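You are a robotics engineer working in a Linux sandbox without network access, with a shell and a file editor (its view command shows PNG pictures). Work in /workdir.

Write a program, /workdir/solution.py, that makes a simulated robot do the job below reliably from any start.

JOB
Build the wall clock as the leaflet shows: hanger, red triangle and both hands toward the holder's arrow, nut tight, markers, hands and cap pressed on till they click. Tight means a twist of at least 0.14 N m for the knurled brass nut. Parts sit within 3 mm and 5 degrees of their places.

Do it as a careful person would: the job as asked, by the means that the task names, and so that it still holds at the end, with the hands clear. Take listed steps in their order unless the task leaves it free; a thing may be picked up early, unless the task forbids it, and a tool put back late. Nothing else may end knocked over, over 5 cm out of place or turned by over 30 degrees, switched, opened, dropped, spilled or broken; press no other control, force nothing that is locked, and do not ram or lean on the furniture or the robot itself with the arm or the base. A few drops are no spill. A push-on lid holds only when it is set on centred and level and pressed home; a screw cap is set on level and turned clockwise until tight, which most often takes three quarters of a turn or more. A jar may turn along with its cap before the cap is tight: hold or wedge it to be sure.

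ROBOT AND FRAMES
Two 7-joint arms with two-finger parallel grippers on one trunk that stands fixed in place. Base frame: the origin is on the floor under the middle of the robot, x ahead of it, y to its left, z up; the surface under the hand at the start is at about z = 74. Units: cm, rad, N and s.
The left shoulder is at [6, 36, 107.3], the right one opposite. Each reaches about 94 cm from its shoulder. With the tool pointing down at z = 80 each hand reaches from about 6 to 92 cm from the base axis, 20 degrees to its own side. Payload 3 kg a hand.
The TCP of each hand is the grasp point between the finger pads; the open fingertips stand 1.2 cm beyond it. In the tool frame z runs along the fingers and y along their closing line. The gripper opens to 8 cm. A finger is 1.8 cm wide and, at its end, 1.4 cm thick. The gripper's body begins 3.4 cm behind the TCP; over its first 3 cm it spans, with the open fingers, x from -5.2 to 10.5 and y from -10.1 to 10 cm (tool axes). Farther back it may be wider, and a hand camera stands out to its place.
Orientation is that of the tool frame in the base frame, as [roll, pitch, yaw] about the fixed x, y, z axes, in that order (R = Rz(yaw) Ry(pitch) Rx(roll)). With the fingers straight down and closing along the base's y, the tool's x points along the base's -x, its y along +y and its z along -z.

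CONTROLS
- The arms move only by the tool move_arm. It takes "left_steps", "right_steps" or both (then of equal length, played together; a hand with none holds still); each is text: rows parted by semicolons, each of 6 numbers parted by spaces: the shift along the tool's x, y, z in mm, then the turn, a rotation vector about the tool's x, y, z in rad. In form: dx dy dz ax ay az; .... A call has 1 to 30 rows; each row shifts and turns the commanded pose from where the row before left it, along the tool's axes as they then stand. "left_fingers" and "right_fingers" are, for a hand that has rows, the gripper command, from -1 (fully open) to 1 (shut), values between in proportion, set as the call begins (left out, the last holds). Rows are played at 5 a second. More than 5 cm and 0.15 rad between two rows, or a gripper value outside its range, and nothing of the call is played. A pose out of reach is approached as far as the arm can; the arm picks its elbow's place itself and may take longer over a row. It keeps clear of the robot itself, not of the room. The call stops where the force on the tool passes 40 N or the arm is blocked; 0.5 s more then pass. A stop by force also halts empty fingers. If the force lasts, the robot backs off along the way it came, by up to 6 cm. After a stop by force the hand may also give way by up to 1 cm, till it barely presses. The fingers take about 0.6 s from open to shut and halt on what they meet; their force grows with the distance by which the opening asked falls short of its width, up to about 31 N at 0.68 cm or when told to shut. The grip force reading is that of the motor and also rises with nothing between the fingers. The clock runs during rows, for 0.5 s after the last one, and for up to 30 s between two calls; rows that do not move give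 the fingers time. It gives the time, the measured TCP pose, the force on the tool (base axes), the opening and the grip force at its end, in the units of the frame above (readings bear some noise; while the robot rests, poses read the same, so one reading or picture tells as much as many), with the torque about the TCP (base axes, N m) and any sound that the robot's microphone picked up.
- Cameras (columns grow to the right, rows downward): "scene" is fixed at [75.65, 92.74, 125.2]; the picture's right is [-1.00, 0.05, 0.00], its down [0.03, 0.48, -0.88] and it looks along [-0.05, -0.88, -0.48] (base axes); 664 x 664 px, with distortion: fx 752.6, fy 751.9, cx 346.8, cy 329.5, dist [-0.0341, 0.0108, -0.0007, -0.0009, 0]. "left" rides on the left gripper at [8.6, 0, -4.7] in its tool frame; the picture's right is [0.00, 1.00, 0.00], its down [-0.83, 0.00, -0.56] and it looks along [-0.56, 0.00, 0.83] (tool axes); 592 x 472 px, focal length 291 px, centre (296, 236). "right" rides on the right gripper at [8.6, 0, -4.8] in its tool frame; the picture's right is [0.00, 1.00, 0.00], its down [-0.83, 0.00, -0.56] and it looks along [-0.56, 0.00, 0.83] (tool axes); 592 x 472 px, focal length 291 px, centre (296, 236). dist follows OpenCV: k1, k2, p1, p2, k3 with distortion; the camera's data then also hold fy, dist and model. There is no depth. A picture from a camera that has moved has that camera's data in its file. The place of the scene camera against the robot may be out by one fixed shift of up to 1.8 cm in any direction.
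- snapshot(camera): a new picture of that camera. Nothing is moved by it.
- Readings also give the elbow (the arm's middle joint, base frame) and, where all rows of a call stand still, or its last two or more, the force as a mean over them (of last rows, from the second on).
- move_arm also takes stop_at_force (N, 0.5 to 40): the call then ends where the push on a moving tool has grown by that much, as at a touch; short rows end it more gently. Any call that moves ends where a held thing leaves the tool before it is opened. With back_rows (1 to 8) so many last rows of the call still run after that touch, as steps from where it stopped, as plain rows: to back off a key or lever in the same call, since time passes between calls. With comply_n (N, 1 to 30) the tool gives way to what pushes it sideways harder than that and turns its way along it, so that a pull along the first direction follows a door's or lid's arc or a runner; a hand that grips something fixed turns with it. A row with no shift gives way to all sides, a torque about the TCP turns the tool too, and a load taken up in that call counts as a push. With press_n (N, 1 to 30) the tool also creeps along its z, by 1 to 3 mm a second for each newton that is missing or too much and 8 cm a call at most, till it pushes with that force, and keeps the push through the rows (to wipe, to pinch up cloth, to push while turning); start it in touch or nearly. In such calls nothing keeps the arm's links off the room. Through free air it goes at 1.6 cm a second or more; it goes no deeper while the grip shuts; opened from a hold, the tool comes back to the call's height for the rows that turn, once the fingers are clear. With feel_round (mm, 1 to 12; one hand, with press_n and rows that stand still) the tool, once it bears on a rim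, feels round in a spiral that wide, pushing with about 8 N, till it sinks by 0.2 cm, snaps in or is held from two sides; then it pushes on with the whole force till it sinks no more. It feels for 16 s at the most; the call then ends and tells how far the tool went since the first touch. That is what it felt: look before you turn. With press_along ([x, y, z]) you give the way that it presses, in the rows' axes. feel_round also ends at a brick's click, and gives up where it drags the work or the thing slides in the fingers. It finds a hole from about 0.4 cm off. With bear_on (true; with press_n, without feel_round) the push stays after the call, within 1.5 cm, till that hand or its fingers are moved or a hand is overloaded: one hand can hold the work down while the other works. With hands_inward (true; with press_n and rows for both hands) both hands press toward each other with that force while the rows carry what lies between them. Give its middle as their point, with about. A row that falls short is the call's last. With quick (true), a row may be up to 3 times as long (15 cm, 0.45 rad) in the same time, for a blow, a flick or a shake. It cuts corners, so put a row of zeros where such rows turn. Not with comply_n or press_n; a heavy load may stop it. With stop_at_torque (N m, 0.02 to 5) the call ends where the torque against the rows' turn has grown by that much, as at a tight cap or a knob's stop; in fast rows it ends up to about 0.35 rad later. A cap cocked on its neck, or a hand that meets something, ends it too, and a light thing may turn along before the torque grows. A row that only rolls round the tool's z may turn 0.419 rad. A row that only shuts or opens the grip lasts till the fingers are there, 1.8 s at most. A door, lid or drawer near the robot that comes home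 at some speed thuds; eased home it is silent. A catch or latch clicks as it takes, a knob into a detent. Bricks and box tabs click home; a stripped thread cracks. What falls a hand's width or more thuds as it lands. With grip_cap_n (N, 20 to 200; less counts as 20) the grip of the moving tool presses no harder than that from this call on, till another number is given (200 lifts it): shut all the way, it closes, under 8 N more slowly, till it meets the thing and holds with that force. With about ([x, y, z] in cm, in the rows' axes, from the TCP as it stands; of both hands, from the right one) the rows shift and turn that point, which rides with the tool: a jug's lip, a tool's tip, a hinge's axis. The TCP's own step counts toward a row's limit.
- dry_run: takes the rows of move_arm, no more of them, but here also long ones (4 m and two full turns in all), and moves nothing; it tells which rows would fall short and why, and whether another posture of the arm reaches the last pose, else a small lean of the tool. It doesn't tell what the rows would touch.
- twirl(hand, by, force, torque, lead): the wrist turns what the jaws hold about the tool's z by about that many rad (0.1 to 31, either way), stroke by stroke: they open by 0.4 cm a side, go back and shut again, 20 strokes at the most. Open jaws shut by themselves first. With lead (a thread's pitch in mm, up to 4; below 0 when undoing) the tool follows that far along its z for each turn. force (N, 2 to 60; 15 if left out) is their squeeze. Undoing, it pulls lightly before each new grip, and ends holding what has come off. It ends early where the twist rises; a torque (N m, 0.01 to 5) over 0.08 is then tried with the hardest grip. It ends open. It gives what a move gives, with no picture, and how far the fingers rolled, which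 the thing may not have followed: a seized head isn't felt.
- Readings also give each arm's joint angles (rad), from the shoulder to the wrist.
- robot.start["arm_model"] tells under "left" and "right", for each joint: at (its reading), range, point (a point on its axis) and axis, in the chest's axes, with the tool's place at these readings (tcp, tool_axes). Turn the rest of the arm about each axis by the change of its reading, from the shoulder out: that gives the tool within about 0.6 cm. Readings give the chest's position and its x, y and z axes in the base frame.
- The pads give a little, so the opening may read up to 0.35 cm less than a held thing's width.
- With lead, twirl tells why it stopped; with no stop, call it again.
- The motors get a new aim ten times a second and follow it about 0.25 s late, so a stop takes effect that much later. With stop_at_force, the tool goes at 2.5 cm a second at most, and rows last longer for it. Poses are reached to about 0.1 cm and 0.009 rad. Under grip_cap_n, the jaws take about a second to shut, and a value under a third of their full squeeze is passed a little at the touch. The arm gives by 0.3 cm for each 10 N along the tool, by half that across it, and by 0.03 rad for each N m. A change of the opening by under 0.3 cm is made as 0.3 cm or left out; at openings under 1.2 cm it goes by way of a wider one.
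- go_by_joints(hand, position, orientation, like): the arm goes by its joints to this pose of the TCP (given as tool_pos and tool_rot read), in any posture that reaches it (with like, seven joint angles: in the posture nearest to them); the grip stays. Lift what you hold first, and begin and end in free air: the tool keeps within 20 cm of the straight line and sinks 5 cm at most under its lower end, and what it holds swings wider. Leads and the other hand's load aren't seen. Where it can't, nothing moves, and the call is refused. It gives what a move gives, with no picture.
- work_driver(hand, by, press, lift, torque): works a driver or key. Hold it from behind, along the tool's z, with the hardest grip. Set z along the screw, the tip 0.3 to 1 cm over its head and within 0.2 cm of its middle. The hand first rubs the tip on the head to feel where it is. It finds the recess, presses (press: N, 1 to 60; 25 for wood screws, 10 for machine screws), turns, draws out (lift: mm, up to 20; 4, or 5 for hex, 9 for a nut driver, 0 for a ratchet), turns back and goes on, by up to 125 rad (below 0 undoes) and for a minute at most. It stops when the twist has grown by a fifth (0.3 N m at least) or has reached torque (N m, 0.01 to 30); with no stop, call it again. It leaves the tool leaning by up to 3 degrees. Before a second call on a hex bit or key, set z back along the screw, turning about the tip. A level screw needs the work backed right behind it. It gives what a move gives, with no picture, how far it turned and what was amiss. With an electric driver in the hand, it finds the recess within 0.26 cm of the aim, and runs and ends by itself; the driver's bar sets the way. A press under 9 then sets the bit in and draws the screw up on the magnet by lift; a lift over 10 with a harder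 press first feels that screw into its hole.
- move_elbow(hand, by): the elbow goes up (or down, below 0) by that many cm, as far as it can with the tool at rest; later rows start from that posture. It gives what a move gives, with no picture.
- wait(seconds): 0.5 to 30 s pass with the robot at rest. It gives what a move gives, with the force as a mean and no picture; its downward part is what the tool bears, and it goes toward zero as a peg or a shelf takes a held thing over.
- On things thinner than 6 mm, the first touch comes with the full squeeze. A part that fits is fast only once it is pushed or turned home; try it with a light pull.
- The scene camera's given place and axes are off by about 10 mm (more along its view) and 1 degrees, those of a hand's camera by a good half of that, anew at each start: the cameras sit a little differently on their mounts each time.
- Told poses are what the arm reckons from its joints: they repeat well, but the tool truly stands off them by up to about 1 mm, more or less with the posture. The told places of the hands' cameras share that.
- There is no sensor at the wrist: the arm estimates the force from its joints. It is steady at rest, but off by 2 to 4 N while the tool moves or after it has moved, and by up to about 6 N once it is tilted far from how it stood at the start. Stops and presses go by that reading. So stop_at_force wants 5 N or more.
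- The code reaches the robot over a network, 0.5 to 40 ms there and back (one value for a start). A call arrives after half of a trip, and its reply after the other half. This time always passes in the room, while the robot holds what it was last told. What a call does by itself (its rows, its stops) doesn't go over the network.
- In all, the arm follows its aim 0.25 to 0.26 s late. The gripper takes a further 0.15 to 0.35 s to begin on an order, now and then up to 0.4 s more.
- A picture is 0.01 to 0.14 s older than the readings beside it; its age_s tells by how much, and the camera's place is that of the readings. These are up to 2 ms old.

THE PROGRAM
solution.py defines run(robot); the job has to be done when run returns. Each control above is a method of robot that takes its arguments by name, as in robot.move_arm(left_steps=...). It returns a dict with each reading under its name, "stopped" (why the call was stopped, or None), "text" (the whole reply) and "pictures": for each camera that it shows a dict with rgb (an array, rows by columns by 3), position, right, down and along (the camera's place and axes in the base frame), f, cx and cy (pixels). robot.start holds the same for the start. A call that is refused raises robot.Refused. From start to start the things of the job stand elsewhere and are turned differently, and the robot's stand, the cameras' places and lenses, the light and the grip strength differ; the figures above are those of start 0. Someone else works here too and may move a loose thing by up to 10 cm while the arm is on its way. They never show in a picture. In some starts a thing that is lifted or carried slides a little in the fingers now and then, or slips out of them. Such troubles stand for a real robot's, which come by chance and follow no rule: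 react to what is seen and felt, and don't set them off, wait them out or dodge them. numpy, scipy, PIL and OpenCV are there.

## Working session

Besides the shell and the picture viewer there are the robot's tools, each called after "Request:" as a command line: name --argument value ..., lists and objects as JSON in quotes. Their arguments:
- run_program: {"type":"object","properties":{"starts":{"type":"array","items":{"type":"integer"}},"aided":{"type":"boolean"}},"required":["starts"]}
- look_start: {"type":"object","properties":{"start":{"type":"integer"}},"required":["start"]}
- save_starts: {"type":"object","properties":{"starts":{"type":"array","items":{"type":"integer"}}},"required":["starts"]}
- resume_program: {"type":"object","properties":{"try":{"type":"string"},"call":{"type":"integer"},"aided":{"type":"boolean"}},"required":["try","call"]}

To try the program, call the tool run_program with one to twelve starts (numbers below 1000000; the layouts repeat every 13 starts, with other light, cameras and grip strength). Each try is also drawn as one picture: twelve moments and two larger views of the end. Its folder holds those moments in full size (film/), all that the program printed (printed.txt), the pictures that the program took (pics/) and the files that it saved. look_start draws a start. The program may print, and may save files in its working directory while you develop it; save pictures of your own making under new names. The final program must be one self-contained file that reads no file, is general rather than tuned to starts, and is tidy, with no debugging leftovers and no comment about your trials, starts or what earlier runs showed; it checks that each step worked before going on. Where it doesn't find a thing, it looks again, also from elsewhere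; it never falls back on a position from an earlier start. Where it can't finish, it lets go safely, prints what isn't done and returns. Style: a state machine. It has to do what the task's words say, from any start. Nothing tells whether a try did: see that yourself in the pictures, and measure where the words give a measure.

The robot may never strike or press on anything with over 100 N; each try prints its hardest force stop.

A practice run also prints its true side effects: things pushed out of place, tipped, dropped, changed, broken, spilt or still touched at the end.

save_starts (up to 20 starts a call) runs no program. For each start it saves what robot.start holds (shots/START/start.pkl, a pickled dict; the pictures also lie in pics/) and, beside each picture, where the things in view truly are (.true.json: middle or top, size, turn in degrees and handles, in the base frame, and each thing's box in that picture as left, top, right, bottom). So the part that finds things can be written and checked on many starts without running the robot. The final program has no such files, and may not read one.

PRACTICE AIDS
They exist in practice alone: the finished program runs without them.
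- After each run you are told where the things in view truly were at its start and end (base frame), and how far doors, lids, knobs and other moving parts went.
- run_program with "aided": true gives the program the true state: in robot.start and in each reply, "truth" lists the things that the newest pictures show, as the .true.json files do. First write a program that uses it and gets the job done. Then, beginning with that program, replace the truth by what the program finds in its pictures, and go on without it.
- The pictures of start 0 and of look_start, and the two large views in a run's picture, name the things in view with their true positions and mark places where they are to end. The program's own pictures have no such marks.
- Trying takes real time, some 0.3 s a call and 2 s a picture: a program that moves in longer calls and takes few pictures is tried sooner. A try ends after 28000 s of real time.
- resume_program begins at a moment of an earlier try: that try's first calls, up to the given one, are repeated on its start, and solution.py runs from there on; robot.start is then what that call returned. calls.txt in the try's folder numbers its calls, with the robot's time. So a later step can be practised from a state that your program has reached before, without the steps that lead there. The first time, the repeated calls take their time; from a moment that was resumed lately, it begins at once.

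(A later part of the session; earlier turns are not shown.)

Request:
run_program --starts '[14,15,16,17,18,19,20,21]' --aided true

```text
start 14: the program ran to its end; ended at 1043 s after 709 calls; force stops 0; side effects: clock minute is still touched; picture: runs/027_start14/film.png
truly, at the start (base frame, cm): clock movement middle [87.0, 35.8, 77.4], turned -45.0 degrees; red rubber spacer middle [85.9, -9.3, 75.8], turned -97.0 degrees; blue resin dial middle [64.6, 37.0, 80.5], turned -92.0 degrees; steel washer middle [85.1, -15.3, 75.7], turned -97.0 degrees; knurled brass nut middle [84.4, -21.2, 75.2], turned -97.0 degrees; large gold marker middle [64.7, -8.1, 75.6], turned -85.0 degrees; large gold marker middle [65.0, -12.3, 75.6], turned -85.0 degrees; large gold marker middle [69.1, -7.8, 75.6], turned -85.0 degrees; large gold marker middle [69.4, -12.0, 75.6], turned -85.0 degrees; small white marker middle [65.4, -16.5, 75.6], turned -85.0 degrees; small white marker middle [65.7, -20.7, 75.6], turned -85.0 degrees; small white marker middle [66.0, -24.9, 75.6], turned -85.0 degrees; small white marker middle [66.4, -29.1, 75.6], turned -85.0 degrees; small white marker middle [69.7, -16.1, 75.6], turned -85.0 degrees; small white marker middle [70.1, -20.3, 75.6], turned -85.0 degrees; small white marker middle [70.4, -24.5, 75.6], turned -85.0 degrees
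truly, at the end (base frame, cm): clock movement middle [74.3, 15.1, 78.3], turned -90.0 degrees; blue resin dial middle [73.1, 15.1, 77.8], turned -89.0 degrees; knurled brass nut middle [73.1, 15.1, 78.9], turned -123.0 degrees; large gold marker middle [80.9, 15.2, 78.5], turned -62.0 degrees; large gold marker middle [73.0, 22.9, 78.5], turned -55.0 degrees; large gold marker middle [73.2, 7.3, 78.5], turned -75.0 degrees; large gold marker middle [65.3, 15.0, 78.5], turned -49.0 degrees; small white marker middle [79.8, 19.1, 78.5], turned -56.0 degrees; small white marker middle [76.9, 21.9, 78.5], turned -52.0 degrees; small white marker middle [66.4, 11.1, 78.5], turned -56.0 degrees; small white marker middle [79.9, 11.3, 78.5], turned -57.0 degrees; small white marker middle [77.1, 8.4, 78.5], turned -70.0 degrees; small white marker middle [69.3, 8.3, 78.5], turned -63.0 degrees; small white marker middle [66.3, 18.9, 78.5], turned -52.0 degrees; small white marker middle [69.1, 21.8, 78.5], turned -47.0 degrees; short hour hand middle [74.9, 15.1, 79.8], turned -91.0 degrees
hour hand: the hour hand does not go on
minute hand: the minute hand does not go on
minute hand: the minute hand does not go on
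minute hand: the minute hand does not go on
not done: minute hand, cap, last inspection

start 15: the program ran to its end; ended at 591 s after 344 calls; force stops 1, the hardest at 40 N; side effects: none; picture: runs/027_start15/film.png
truly, at the start (base frame, cm): clock movement middle [86.8, 37.9, 77.4], turned -18.0 degrees; red rubber spacer middle [84.8, -3.5, 75.8], turned -88.0 degrees; blue resin dial middle [66.9, 44.7, 80.5], turned -129.0 degrees; steel washer middle [85.0, -9.5, 75.7], turned -88.0 degrees; knurled brass nut middle [85.2, -15.5, 75.2], turned -88.0 degrees; large gold marker middle [60.4, -0.5, 75.6], turned -91.0 degrees; large gold marker middle [60.3, -4.7, 75.6], turned -91.0 degrees; large gold marker middle [64.8, -0.6, 75.6], turned -91.0 degrees; large gold marker middle [64.7, -4.8, 75.6], turned -91.0 degrees; small white marker middle [60.3, -8.9, 75.6], turned -91.0 degrees; small white marker middle [60.2, -13.1, 75.6], turned -91.0 degrees; small white marker middle [60.1, -17.3, 75.6], turned -91.0 degrees; small white marker middle [60.0, -21.5, 75.6], turned -91.0 degrees; small white marker middle [64.7, -9.0, 75.6], turned -91.0 degrees; small white marker middle [64.6, -13.2, 75.6], turned -91.0 degrees; small white marker middle [64.5, -17.4, 75.6], turned -91.0 degrees
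truly, at the end (base frame, cm): clock movement middle [74.2, 15.0, 78.3], turned -92.0 degrees; blue resin dial middle [73.0, 14.9, 77.8], turned -92.0 degrees; knurled brass nut middle [73.0, 15.0, 78.9], turned -110.0 degrees; large gold marker middle [60.4, -0.5, 75.6], turned -91.0 degrees; large gold marker middle [60.3, -4.7, 75.6], turned -91.0 degrees; large gold marker middle [64.8, -0.6, 75.6], turned -91.0 degrees; large gold marker middle [64.7, -4.8, 75.6], turned -91.0 degrees; small white marker middle [60.3, -8.9, 75.6], turned -91.0 degrees; small white marker middle [60.2, -13.1, 75.6], turned -91.0 degrees; small white marker middle [60.1, -17.3, 75.6], turned -91.0 degrees; small white marker middle [60.0, -21.5, 75.6], turned -91.0 degrees; small white marker middle [64.7, -9.0, 75.6], turned -91.0 degrees; small white marker middle [64.6, -13.2, 75.6], turned -91.0 degrees; small white marker middle [64.5, -17.4, 75.6], turned -91.0 degrees; small white marker middle [64.4, -21.6, 75.6], turned -91.0 degrees; short hour hand middle [79.4, -4.5, 75.2], turned -178.0 degrees
aligning the dial: the left arm fell short
aligning the dial: the hands were stopped: stopped in row 5 (right hand): the force on the tool passed its limit at 40 N (the readings are from after 
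gold marker at 12 o'clock: the gold marker is not in the fingers
gold marker at 12 o'clock: the gold marker is not in the fingers
gold marker at 12 o'clock: the gold marker is not in the fingers
not done: gold marker at 12 o'clock, gold marker at 9 o'clock, gold marker at 6 o'clock, gold marker at 3 o'clock, pressing the gold markers, white ma

start 16: the program ran to its end; ended at 140 s after 92 calls; force stops 0; side effects: none; picture: runs/027_start16/film.png
truly, at the start (base frame, cm): clock movement middle [81.7, 41.7, 77.4], turned -7.0 degrees; red rubber spacer middle [84.6, -0.6, 75.8], turned -93.0 degrees; blue resin dial middle [61.0, 40.0, 80.5], turned -135.0 degrees; steel washer middle [84.2, -6.6, 75.7], turned -93.0 degrees; knurled brass nut middle [83.9, -12.6, 75.2], turned -93.0 degrees; large gold marker middle [65.1, -1.4, 75.6], turned -102.0 degrees; large gold marker middle [64.2, -5.5, 75.6], turned -102.0 degrees; large gold marker middle [69.4, -2.3, 75.6], turned -102.0 degrees; large gold marker middle [68.5, -6.4, 75.6], turned -102.0 degrees; small white marker middle [63.4, -9.6, 75.6], turned -102.0 degrees; small white marker middle [62.5, -13.7, 75.6], turned -102.0 degrees; small white marker middle [61.6, -17.8, 75.6], turned -102.0 degrees; small white marker middle [60.8, -21.9, 75.6], turned -102.0 degrees; small white marker middle [67.7, -10.5, 75.6], turned -102.0 degrees; small white marker middle [66.8, -14.6, 75.6], turned -102.0 degrees; small white marker middle [65.9, -18.7, 75.6], turned -102.0 degrees
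truly, at the end (base frame, cm): clock movement middle [74.2, 14.9, 78.3], turned -90.0 degrees; red rubber spacer middle [75.9, 9.7, 75.1], turned -73.0 degrees; blue resin dial middle [61.0, 40.0, 80.5], turned -135.0 degrees; steel washer middle [84.2, -6.6, 75.7], turned -93.0 degrees; knurled brass nut middle [83.9, -12.6, 75.2], turned -93.0 degrees; large gold marker middle [65.1, -1.4, 75.6], turned -102.0 degrees; large gold marker middle [64.2, -5.5, 75.6], turned -102.0 degrees; large gold marker middle [69.4, -2.3, 75.6], turned -102.0 degrees; large gold marker middle [68.5, -6.4, 75.6], turned -102.0 degrees; small white marker middle [63.4, -9.6, 75.6], turned -102.0 degrees; small white marker middle [62.5, -13.7, 75.6], turned -102.0 degrees; small white marker middle [61.6, -17.8, 75.6], turned -102.0 degrees; small white marker middle [60.8, -21.9, 75.6], turned -102.0 degrees; small white marker middle [67.7, -10.5, 75.6], turned -102.0 degrees; small white marker middle [66.8, -14.6, 75.6], turned -102.0 degrees; small white marker middle [65.9, -18.7, 75.6], turned -102.0 degrees
red spacer: the right arm was stopped: stopped in row 8 (right hand): the held thing left the tool; the commanded pose is now the measured one
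red spacer: the red spacer is not in sight
red spacer: the red spacer is not in sight
not done: red spacer, dial, washer, nut, running the nut down, aligning the dial, tightening the nut, gold marker at 12 o'clock, gold marker at 9 o'cl

start 17: the program ran to its end; ended at 1010 s after 663 calls; force stops 0; side effects: none; picture: runs/027_start17/film.png
truly, at the start (base frame, cm): clock movement middle [84.4, 42.8, 77.4], turned -38.0 degrees; red rubber spacer middle [80.0, -9.6, 75.8], turned -80.0 degrees; blue resin dial middle [64.9, 35.5, 80.5], turned -94.0 degrees; steel washer middle [81.1, -15.5, 75.7], turned -80.0 degrees; knurled brass nut middle [82.2, -21.4, 75.2], turned -80.0 degrees; large gold marker middle [59.4, -5.5, 75.6], turned -86.0 degrees; large gold marker middle [59.6, -9.7, 75.6], turned -86.0 degrees; large gold marker middle [63.8, -5.3, 75.6], turned -86.0 degrees; large gold marker middle [64.0, -9.5, 75.6], turned -86.0 degrees; small white marker middle [59.9, -13.9, 75.6], turned -86.0 degrees; small white marker middle [60.1, -18.1, 75.6], turned -86.0 degrees; small white marker middle [60.4, -22.3, 75.6], turned -86.0 degrees; small white marker middle [60.7, -26.5, 75.6], turned -86.0 degrees; small white marker middle [64.3, -13.7, 75.6], turned -86.0 degrees; small white marker middle [64.5, -17.8, 75.6], turned -86.0 degrees; small white marker middle [64.8, -22.0, 75.6], turned -86.0 degrees
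truly, at the end (base frame, cm): clock movement middle [74.3, 15.1, 78.3], turned -90.0 degrees; blue resin dial middle [73.1, 15.1, 77.8], turned -90.0 degrees; knurled brass nut middle [73.1, 15.1, 78.9], turned -90.0 degrees; large gold marker middle [80.9, 15.1, 78.5], turned -61.0 degrees; large gold marker middle [73.0, 22.9, 78.5], turned -56.0 degrees; large gold marker middle [73.1, 7.3, 78.5], turned -80.0 degrees; large gold marker middle [65.3, 15.0, 78.5], turned -70.0 degrees; small white marker middle [79.8, 19.0, 78.5], turned -55.0 degrees; small white marker middle [76.9, 21.8, 78.5], turned -53.0 degrees; small white marker middle [66.3, 11.2, 78.5], turned -60.0 degrees; small white marker middle [79.8, 11.2, 78.5], turned -63.0 degrees; small white marker middle [77.0, 8.3, 78.5], turned -75.0 degrees; small white marker middle [69.2, 8.3, 78.5], turned -66.0 degrees; small white marker middle [66.3, 19.0, 78.5], turned -55.0 degrees; small white marker middle [69.1, 21.8, 78.5], turned -52.0 degrees; short hour hand middle [74.9, 15.1, 79.8], turned -90.0 degrees
the clock is built

start 18: the program ran to its end; ended at 182 s after 111 calls; force stops 0; side effects: none; picture: runs/027_start18/film.png
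truly, at the start (base frame, cm): clock movement middle [86.9, 34.6, 77.4], turned -16.0 degrees; red rubber spacer middle [84.6, -5.6, 75.8], turned -91.0 degrees; blue resin dial middle [64.2, 39.2, 80.5], turned -129.0 degrees; steel washer middle [84.5, -11.6, 75.7], turned -91.0 degrees; knurled brass nut middle [84.5, -17.6, 75.2], turned -91.0 degrees; large gold marker middle [59.1, -1.3, 75.6], turned -87.0 degrees; large gold marker middle [59.3, -5.5, 75.6], turned -87.0 degrees; large gold marker middle [63.5, -1.1, 75.6], turned -87.0 degrees; large gold marker middle [63.7, -5.3, 75.6], turned -87.0 degrees; small white marker middle [59.5, -9.7, 75.6], turned -87.0 degrees; small white marker middle [59.8, -13.9, 75.6], turned -87.0 degrees; small white marker middle [60.0, -18.1, 75.6], turned -87.0 degrees; small white marker middle [60.2, -22.3, 75.6], turned -87.0 degrees; small white marker middle [63.9, -9.5, 75.6], turned -87.0 degrees; small white marker middle [64.1, -13.7, 75.6], turned -87.0 degrees; small white marker middle [64.4, -17.9, 75.6], turned -87.0 degrees
truly, at the end (base frame, cm): clock movement middle [74.3, 15.0, 78.3], turned -90.0 degrees; red rubber spacer middle [73.1, 15.1, 77.1], turned -52.0 degrees; blue resin dial middle [64.2, 39.2, 80.5], turned -129.0 degrees; steel washer middle [84.5, -11.6, 75.7], turned -91.0 degrees; knurled brass nut middle [84.5, -17.6, 75.2], turned -91.0 degrees; large gold marker middle [59.1, -1.3, 75.6], turned -87.0 degrees; large gold marker middle [59.3, -5.5, 75.6], turned -87.0 degrees; large gold marker middle [63.5, -1.1, 75.6], turned -87.0 degrees; large gold marker middle [63.7, -5.3, 75.6], turned -87.0 degrees; small white marker middle [59.5, -9.7, 75.6], turned -87.0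 degrees; small white marker middle [59.8, -13.9, 75.6], turned -87.0 degrees; small white marker middle [60.0, -18.1, 75.6], turned -87.0 degrees; small white marker middle [60.2, -22.3, 75.6], turned -87.0 degrees; small white marker middle [63.9, -9.5, 75.6], turned -87.0 degrees; small white marker middle [64.1, -13.7, 75.6], turned -87.0 degrees; small white marker middle [64.4, -17.9, 75.6], turned -87.0 degrees
red spacer: the movement is not on its seat
dial: the right arm fell short
not done: dial, washer, nut, running the nut down, aligning the dial, tightening the nut, gold marker at 12 o'clock, gold marker at 9 o'clock, gold ma

start 19: the program ran to its end; ended at 102 s after 70 calls; force stops 0; side effects: none; picture: runs/027_start19/film.png
truly, at the start (base frame, cm): clock movement middle [88.9, 35.9, 77.4], turned -14.0 degrees; red rubber spacer middle [81.8, -10.6, 75.8], turned -93.0 degrees; blue resin dial middle [62.0, 43.3, 80.5], turned -105.0 degrees; steel washer middle [81.5, -16.6, 75.7], turned -93.0 degrees; knurled brass nut middle [81.2, -22.6, 75.2], turned -93.0 degrees; large gold marker middle [59.7, -4.2, 75.6], turned -83.0 degrees; large gold marker middle [60.2, -8.4, 75.6], turned -83.0 degrees; large gold marker middle [64.1, -3.7, 75.6], turned -83.0 degrees; large gold marker middle [64.6, -7.9, 75.6], turned -83.0 degrees; small white marker middle [60.7, -12.6, 75.6], turned -83.0 degrees; small white marker middle [61.2, -16.8, 75.6], turned -83.0 degrees; small white marker middle [61.7, -20.9, 75.6], turned -83.0 degrees; small white marker middle [62.1, -25.1, 75.6], turned -83.0 degrees; small white marker middle [65.1, -12.1, 75.6], turned -83.0 degrees; small white marker middle [65.5,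 -16.3, 75.6], turned -83.0 degrees; small white marker middle [66.0, -20.4, 75.6], turned -83.0 degrees
truly, at the end (base frame, cm): clock movement middle [93.1, 28.3, 77.4], turned -2.0 degrees; red rubber spacer middle [81.8, -10.6, 75.8], turned -93.0 degrees; blue resin dial middle [62.0, 43.3, 80.5], turned -105.0 degrees; steel washer middle [81.5, -16.6, 75.7], turned -93.0 degrees; knurled brass nut middle [81.2, -22.6, 75.2], turned -93.0 degrees; large gold marker middle [59.7, -4.2, 75.6], turned -83.0 degrees; large gold marker middle [60.2, -8.4, 75.6], turned -83.0 degrees; large gold marker middle [64.1, -3.7, 75.6], turned -83.0 degrees; large gold marker middle [64.6, -7.9, 75.6], turned -83.0 degrees; small white marker middle [60.7, -12.6, 75.6], turned -83.0 degrees; small white marker middle [61.2, -16.8, 75.6], turned -83.0 degrees; small white marker middle [61.7, -20.9, 75.6], turned -83.0 degrees; small white marker middle [62.1, -25.1, 75.6], turned -83.0 degrees; small white marker middle [65.1, -12.1, 75.6], turned -83.0 degrees; small white marker middle [65.5, -16.3, 75.6], turned -83.0 degrees; small white marker middle [66.0, -20.4, 75.6], turned -83.0 degrees
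movement: the movement is no longer where it was
movement: the movement is out of reach
movement: the movement is out of reach
not done: movement, red spacer, dial, washer, nut, running the nut down, aligning the dial, tightening the nut, gold marker at 12 o'clock, gold marker

start 20: the program ran to its end; ended at 168 s after 102 calls; force stops 0; side effects: clock pad is still touched; picture: runs/027_start20/film.png
truly, at the start (base frame, cm): clock movement middle [85.5, 40.0, 77.4], turned -2.0 degrees; red rubber spacer middle [85.2, -5.8, 75.8], turned -86.0 degrees; blue resin dial middle [68.3, 45.7, 80.5], turned -63.0 degrees; steel washer middle [85.5, -11.8, 75.7], turned -86.0 degrees; knurled brass nut middle [85.9, -17.8, 75.2], turned -86.0 degrees; large gold marker middle [66.3, -3.9, 75.6], turned -93.0 degrees; large gold marker middle [66.0, -8.1, 75.6], turned -93.0 degrees; large gold marker middle [70.7, -4.2, 75.6], turned -93.0 degrees; large gold marker middle [70.4, -8.4, 75.6], turned -93.0 degrees; small white marker middle [65.8, -12.3, 75.6], turned -93.0 degrees; small white marker middle [65.6, -16.5, 75.6], turned -93.0 degrees; small white marker middle [65.3, -20.7, 75.6], turned -93.0 degrees; small white marker middle [65.1, -24.9, 75.6], turned -93.0 degrees; small white marker middle [70.2, -12.6, 75.6], turned -93.0 degrees; small white marker middle [70.0, -16.7, 75.6], turned -93.0 degrees; small white marker middle [69.7, -20.9, 75.6], turned -93.0 degrees
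truly, at the end (base frame, cm): clock movement middle [74.3, 15.0, 78.3], turned -90.0 degrees; red rubber spacer middle [49.4, -49.9, 101.2], turned -106.0 degrees; blue resin dial middle [68.3, 45.7, 80.5], turned -63.0 degrees; large gold marker middle [66.3, -3.9, 75.6], turned -93.0 degrees; large gold marker middle [66.0, -8.1, 75.6], turned -93.0 degrees; large gold marker middle [70.4, -8.4, 75.6], turned -93.0 degrees; small white marker middle [65.8, -12.3, 75.6], turned -93.0 degrees; small white marker middle [65.6, -16.5, 75.6], turned -93.0 degrees; small white marker middle [65.3, -20.7, 75.6], turned -93.0 degrees; small white marker middle [65.1, -24.9, 75.6], turned -93.0 degrees; small white marker middle [70.2, -12.6, 75.6], turned -93.0 degrees; small white marker middle [70.0, -16.7, 75.6], turned -93.0 degrees; short hour hand middle [79.7, -7.0, 75.2], turned -176.0 degrees; dial stand middle [68.3, 45.7, 77.0], turned -53.0 degrees
red spacer: the movement is not on its seat
red spacer: the movement is not on its seat
red spacer: the movement is not on its seat
not done: red spacer, dial, washer, nut, running the nut down, aligning the dial, tightening the nut, gold marker at 12 o'clock, gold marker at 9 o'cl

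start 21: the program ran to its end; ended at 558 s after 355 calls; force stops 0; side effects: none; picture: runs/027_start21/film.png
truly, at the start (base frame, cm): clock movement middle [86.3, 35.2, 77.4], turned -55.0 degrees; red rubber spacer middle [84.1, -6.6, 75.8], turned -93.0 degrees; blue resin dial middle [66.0, 41.6, 80.5], turned -99.0 degrees; steel washer middle [83.8, -12.6, 75.7], turned -93.0 degrees; knurled brass nut middle [83.5, -18.6, 75.2], turned -93.0 degrees; large gold marker middle [59.5, -5.1, 75.6], turned -74.0 degrees; large gold marker middle [60.7, -9.1, 75.6], turned -74.0 degrees; large gold marker middle [63.8, -3.9, 75.6], turned -74.0 degrees; large gold marker middle [64.9, -7.9, 75.6], turned -74.0 degrees; small white marker middle [61.9, -13.2, 75.6], turned -74.0 degrees; small white marker middle [63.1, -17.2, 75.6], turned -74.0 degrees; small white marker middle [64.3, -21.2, 75.6], turned -74.0 degrees; small white marker middle [65.5, -25.3, 75.6], turned -74.0 degrees; small white marker middle [66.1, -11.9, 75.6], turned -74.0 degrees; small white marker middle [67.3, -16.0, 75.6], turned -74.0 degrees; small white marker middle [68.5, -20.0, 75.6], turned -74.0 degrees
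truly, at the end (base frame, cm): clock movement middle [74.2, 15.0, 78.3], turned -92.0 degrees; blue resin dial middle [72.9, 15.0, 77.8], turned -92.0 degrees; knurled brass nut middle [73.0, 15.0, 78.9], turned -110.0 degrees; large gold marker middle [80.7, 14.7, 78.6], turned -47.0 degrees; large gold marker middle [73.2, 22.8, 78.6], turned -45.0 degrees; large gold marker middle [69.5, 2.3, 75.0], turned 103.0 degrees; large gold marker middle [65.1, 15.2, 78.6], turned -58.0 degrees; small white marker middle [61.9, -13.2, 75.6], turned -74.0 degrees; small white marker middle [63.1, -17.2, 75.6], turned -74.0 degrees; small white marker middle [64.3, -21.2, 75.6], turned -74.0 degrees; small white marker middle [65.5, -25.3, 75.6], turned -74.0 degrees; small white marker middle [66.1, -11.9, 75.6], turned -74.0 degrees; small white marker middle [67.3, -15.9, 75.6], turned -74.0 degrees; small white marker middle [68.5, -20.0, 75.6], turned -74.0 degrees; small white marker middle [69.7, -24.0, 75.6], turned -74.0 degrees; short hour hand middle [78.5, -7.2, 75.2], turned 177.0 degrees
aligning the dial: the left arm fell short
gold marker at 9 o'clock: the left arm was stopped: stopped in row 6 (left hand): the held thing left the tool; the commanded pose is now the measured
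gold marker at 3 o'clock: the gold marker is not in sight
gold marker at 3 o'clock: the gold marker is not in sight
gold marker at 3 o'clock: the gold marker is not in sight
not done: gold marker at 3 o'clock, pressing the gold markers, white marker at 11 o'clock, white marker at 10 o'clock, white marker at 8 o'clock, whit
```

```bash
cd /workdir; ls runs | tail -9; df -h /workdir | tail -1
```

```text
026_start0
027_start14
027_start15
027_start16
027_start17
027_start18
027_start19
027_start20
027_start21
/dev/vda        252G  3.1G   79G   4% /
```

```bash
cd /workdir && ls src tmp | head -100 && wc -l src/*.py && cat src/p1*.py src/p2*.py src/p3*.py
```

```text
src:
dev.py
p1_geometry.py
p2_shapes.py
p3_kit.py
p4_vision.py
p5_find.py
p6_arms.py
p7_plan.py
p8_job.py

tmp:
a.png
b.png
base0.py
base1.py
cal0.pkl
cal0.py
cal1.pkl
cal1.py
col.py
ed.py
g1.py
g2.py
geo.py
h.py
last.sh
m0.png
m1.png
mm.py
mont.py
sv.py
t1.py
t2.py
t3.py
t4.py
t5.py
t6.py
t7.py
top.py
tr.py
vis0.py
x1.py
  108 src/dev.py
   84 src/p1_geometry.py
   84 src/p2_shapes.py
   96 src/p3_kit.py
  212 src/p4_vision.py
  126 src/p5_find.py
  217 src/p6_arms.py
   75 src/p7_plan.py
  560 src/p8_job.py
 1562 total
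"""Builds the wall clock kit with two arms, in the order of the leaflet.

The program is a state machine (class Job).  Every part is found in the hand cameras' pictures
by colour, measured by its edges, looked at again in the fingers and checked on its seat.

Units are cm, rad and N.  A thing's pose is [x, y, z, tilt about x, tilt about y, yaw].  A
hand's pose is [x, y, z, azimuth, lean, roll]: its camera stands out toward the azimuth, and
its fingers lean that way from straight down.
"""
from dataclasses import dataclass, field
from enum import Enum

import cv2
import numpy as np
from scipy.ndimage import gaussian_filter1d
from scipy.optimize import least_squares
from scipy.spatial.transform import Rotation

# ----------------------------------------------------------------------------------- geometry

UP = np.array([0.0, 0.0, 1.0])
TURN = 2 * np.pi


def rotation(*vector):
    return Rotation.from_rotvec(vector).as_matrix()


def heading(angle):
    return np.array([np.cos(angle), np.sin(angle), 0.0])


def bearing(vector):
    return np.arctan2(vector[1], vector[0])


def wrap(angle, period=TURN):
    return (angle + period / 2) % period - period / 2


def gap(a, b):
    """Distance between two places as seen from above."""
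    return float(np.hypot(a[0] - b[0], a[1] - b[1]))


def level(place, yaw=0.0):
    """Pose of a thing that stands level."""
    return np.array([place[0], place[1], place[2], 0.0, 0.0, yaw])


def thing_axes(pose):
    return rotation(pose[3], pose[4], 0) @ rotation(0, 0, pose[5])


def thing_pose(place, axes):
    hinge = np.cross(UP, axes[:, 2])
    size = np.linalg.norm(hinge)
    tilt = hinge * np.arctan2(size, axes[2, 2]) / size if size > 1e-9 else np.zeros(3)
    return np.r_[place, tilt[:2], bearing(rotation(*-tilt) @ axes[:, 0])]


def tilt_of(pose):
    return float(np.hypot(pose[3], pose[4]))


def on(pose, points):
    """Base frame places of points given in a thing's own frame."""
    return np.asarray(points, float) @ thing_axes(pose).T + pose[:3]


def hand_axes(azimuth, lean=0.0, roll=0.0):
    return (rotation(0, 0, azimuth) @ np.diag([1.0, -1.0, -1.0])
            @ rotation(0, lean, 0) @ rotation(roll, 0, 0))


def hand_pose(place, azimuth, lean=0.0, point=(0, 0, 0), roll=0.0):
    """The pose that brings a point of the tool frame to a place."""
    return np.r_[np.asarray(place[:3]) - hand_axes(azimuth, lean, roll) @ point, azimuth, lean, roll]


def moved(pose, shift=(0, 0, 0), up=0.0):
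    return np.r_[pose[:3] + shift + up * UP, pose[3:]]


# ------------------------------------------------------------------------- outlines of things

# An edge between two faces (elevations of their normals, in degrees) counts only where it
# stands against the background.  An edge given without faces always counts.
FOOT, BRIM = (-90, 0), (0, 90)


class Shape:
    """The edges of a thing in its own frame.  Level edges run counter-clockwise."""

    def __init__(self, tint=None):
        self.tint = tint
        self.points = np.zeros((0, 3))
        self.tangents = np.zeros((0, 3))
        self.normals = np.zeros((0, 2, 3))
        self.walls = []

    def _add(self, points, tangents, faces):
        rise = np.radians(faces or (90, -90))[None, :, None]
        normals = np.cos(rise) * np.cross(tangents, UP)[:, None] + np.sin(rise) * UP
        self.points = np.vstack([self.points, points])
        self.tangents = np.vstack([self.tangents, tangents])
        self.normals = np.vstack([self.normals, normals])
        return self

    def ring(self, radius, z, faces=None, centre=(0, 0), count=32):
        angle = np.arange(count) * TURN / count
        cos, sin, zero = np.cos(angle), np.sin(angle), np.zeros(count)
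        points = np.c_[centre[0] + radius * cos, centre[1] + radius * sin, zero + z]
        return self._add(points, np.c_[-sin, cos, zero], faces)

    def line(self, start, end, z, faces=None, count=12):
        start, end = np.r_[start, z], np.r_[end, z]
        share = 0.05 + 0.9 * (np.arange(count)[:, None] + 0.5) / count
        along = (end - start) / np.linalg.norm(end - start)
        return self._add(start + share * (end - start), np.tile(along, (count, 1)), faces)

    def polygon(self, corners, z, faces=None, count=12):
        for start, end in zip(corners, corners[1:] + corners[:1]):
            self.line(start, end, z, faces, count)
        return self

    def wall(self, radius, low, high, centre=(0, 0), count=5):
        """The two flanks of an upright cylinder."""
        heights = low + (high - low) * (np.arange(count) + 0.5) / count
        self.walls.append((radius, np.r_[centre, 0.0], heights))
        return self

    def tube(self, radius, height, bore):
        return self.ring(radius, height).ring(bore, height) \
            .ring(radius, 0, FOOT).wall(radius, 0, height)

    def stud(self, profile, centre=(0, 0), count=32):
        """A convex turned body; the profile lists (radius, z) from its foot to its top."""
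        steps = np.diff(profile, axis=0)
        rises = [-90, *np.degrees(np.arctan2(-steps[:, 0], steps[:, 1])), 90]
        for k, (radius, z) in enumerate(profile):
            self.ring(radius, z, (rises[k], rises[k + 1]), centre, count)
        return self.wall(*profile[0], profile[1][1], centre)

    def outline(self, eye):
        """Points and tangents of the edges that an eye sees, all in the thing's frame."""
        facing = (self.normals * (eye - self.points)[:, None]).sum(2)
        seen = facing[:, 0] * facing[:, 1] < 0
        points, tangents = [self.points[seen]], [self.tangents[seen]]
        for radius, centre, heights in self.walls:
            away = gap(eye, centre)
            if away > radius + 0.15 * abs(eye[2]):
                for sign in (1, -1):
                    flank = heading(bearing(eye - centre) + sign * np.arccos(radius / away))
                    points.append(centre + radius * flank + heights[:, None] * UP)
                    tangents.append(np.tile(UP, (len(heights), 1)))
        return np.vstack(points), np.vstack(tangents)


def rectangle(length, width):
    x, y = length / 2, width / 2
    return [(x, -y), (x, y), (-x, y), (-x, -y)]


def disc(radius, centre=(0, 0)):
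    return [np.add(centre, radius * heading(a)[:2]) for a in np.arange(24) * TURN / 24]


# ------------------------------------------------- the kit (heights are above the table's top)

WARM, DARK = (0.7, 0.0, -0.7), (-0.58, -0.58, -0.58)      # how wood and rubber differ from the rest

HOLDER_TOP = 0.87
HOLDER_FACE = rectangle(23.54, 21.05)
HOLDER = Shape(WARM).polygon(HOLDER_FACE, 0, BRIM, count=25)
POCKET = np.array([-1.25, 0.0, 0.03])                     # in the holder's frame; x is the arrow
ARROW = np.array([[9.5, 0.5, 0], [9.5, -0.5, 0], [10.2, 0, 0]])

SHAFT_BRASS, SHAFT_SLEEVE, SHAFT_TIP = 4.2, 5.25, 6.7     # their tops, above the movement's foot
MOVEMENT_FACE = rectangle(5.57, 5.57)
MOVEMENT = Shape().polygon(MOVEMENT_FACE, 1.92, BRIM, 16).wall(0.395, 2.3, 4.1).wall(0.26, 4.4, 5.2)
MOVEMENT_FREE = Shape().polygon(MOVEMENT_FACE, 1.92, BRIM, 16).polygon(MOVEMENT_FACE, 0.17, FOOT, 16)
HANGER = Shape().line((3.2, -0.8), (5.2, -0.8), 0.1).line((5.2, -0.8), (5.2, 0.8), 0.1) \
    .line((5.2, 0.8), (3.2, 0.8), 0.1).ring(0.4, 0.1, centre=(4.2, 0), count=12)

DIAL_RADIUS, DIAL_THICK = 9.5, 1.0
DIAL_STAND, DIAL_SEAT = 7.0, 4.3                          # its face, on the stand and in place
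TRIANGLE = [(4.27, -1.22), (6.36, 0.0), (4.27, 1.22)]
HOLES = np.array([7.8 * heading(k * TURN / 12) for k in range(12)])
GOLD_HOLES = (0, 3, 6, 9)
PIN = 0.75


def marker_profile(radius, z=0.0):
    return [(radius, z), (radius, z + 0.8), (radius - 0.2, z + 1.0)]


def marker_shape(radius):
    return Shape().stud(marker_profile(radius)).ring(radius, 0.8, FOOT).ring(radius - 0.2, 1.0, (45, -90))


def dial_shape(filled=(), bare=False):
    """The dial, with its face's middle as origin and markers standing in some holes."""
    shape = Shape().ring(DIAL_RADIUS, 0, BRIM, count=120).ring(DIAL_RADIUS, -DIAL_THICK, FOOT, count=120)
    for k, hole in enumerate(HOLES[:, :2]):
        gold = k in GOLD_HOLES
        if k in filled:
            shape.ring(0.75 if gold else 0.45, 1.08, (45, -90), hole, 12)
            shape.ring(0.95 if gold else 0.65, 0.88, None, hole, 12)
        else:
            shape.ring(1.17 if gold else 0.62, 0, None, hole, 16).ring(0.285, 0, None, hole, 10)
    return (shape.ring(0.43, 0, count=16) if bare else shape).polygon(TRIANGLE, 0, count=6)


@dataclass(eq=False)
class Tray:
    name: str
    face: list
    top: float


BOARD = Tray("parts board", rectangle(25, 11), 0.8)
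BLOCK = Tray("marker block", rectangle(25, 8.4), 1.4)


@dataclass(eq=False)
class Part:
    """A small part, with the middle of its underside as origin."""
    name: str
    colour: str
    radius: float
    height: float
    shape: Shape
    tray: Tray
    slots: list                    # where it lies, in the tray's frame
    seat: float                    # where it ends
    bite: float                    # how far below its top the fingertips reach
    blade: list = field(default_factory=list)


def clock_hand(name, colour, bore, blade, slot, seat):
    (_, root), (shoulder, half), (tip, _) = blade
    corners = [(1.0, -root), (shoulder, -half), (tip, 0), (shoulder, half), (1.0, root)]
    shape = Shape().tube(0.7, 0.8, bore)
    for start, end, count in zip(corners, corners[1:], (14, 4, 4, 14)):
        shape.line(start, end, 0.15, BRIM, count).line(start, end, 0.08, FOOT, count)
    return Part(name, colour, 0.7, 0.8, shape, BOARD, [slot], seat, 0.6, corners)


SPACER = Part("red spacer", "red", 1.4, 0.4, Shape().tube(1.4, 0.4, 0.45), BOARD,
              [(-9, 2.75, 0.8)], 2.9, 0.65)
WASHER = Part("washer", "steel", 1.05, 0.16, Shape().ring(1.05, 0.16).ring(0.455, 0.16), BOARD,
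              [(-3, 2.75, 0.8)], 4.3, 0.5)
NUT = Part("nut", "brass", 1.1, 0.8, Shape().tube(1.11, 0.8, 0.435), BOARD, [(3, 2.75, 0)], 4.46, 0.6)
GOLD = Part("gold marker", "brass", 0.95, 1.0, marker_shape(0.95), BLOCK,
            [(-10.5 + 4.2 * k, y, 0) for k in (0, 1) for y in (-2.2, 2.2)], 4.36, 0.68)
WHITE = Part("white marker", "white", 0.65, 1.0, marker_shape(0.65), BLOCK,
             [(-10.5 + 4.2 * k, y, 0) for k in (2, 3, 4, 5) for y in (-2.2, 2.2)], 4.36, 0.68)
HOUR = clock_hand("hour hand", "orange", 0.273, [(0, 0.455), (3.55, 0.38), (4.38, 0)], (-10, -2.75, 0), 5.4)
MINUTE = clock_hand("minute hand", "white", 0.171, [(0, 0.35), (5.65, 0.27), (6.38, 0)], (1, -2.75, 0), 6.25)
CAP = Part("cap", "black", 0.65, 1.1, Shape().stud([(0.65, 0), (0.65, 0.8), (0.5, 0.99), (0.2, 1.09)]), BOARD,
           [(9, 2.75, 0)], 7.1, 0.85)
```

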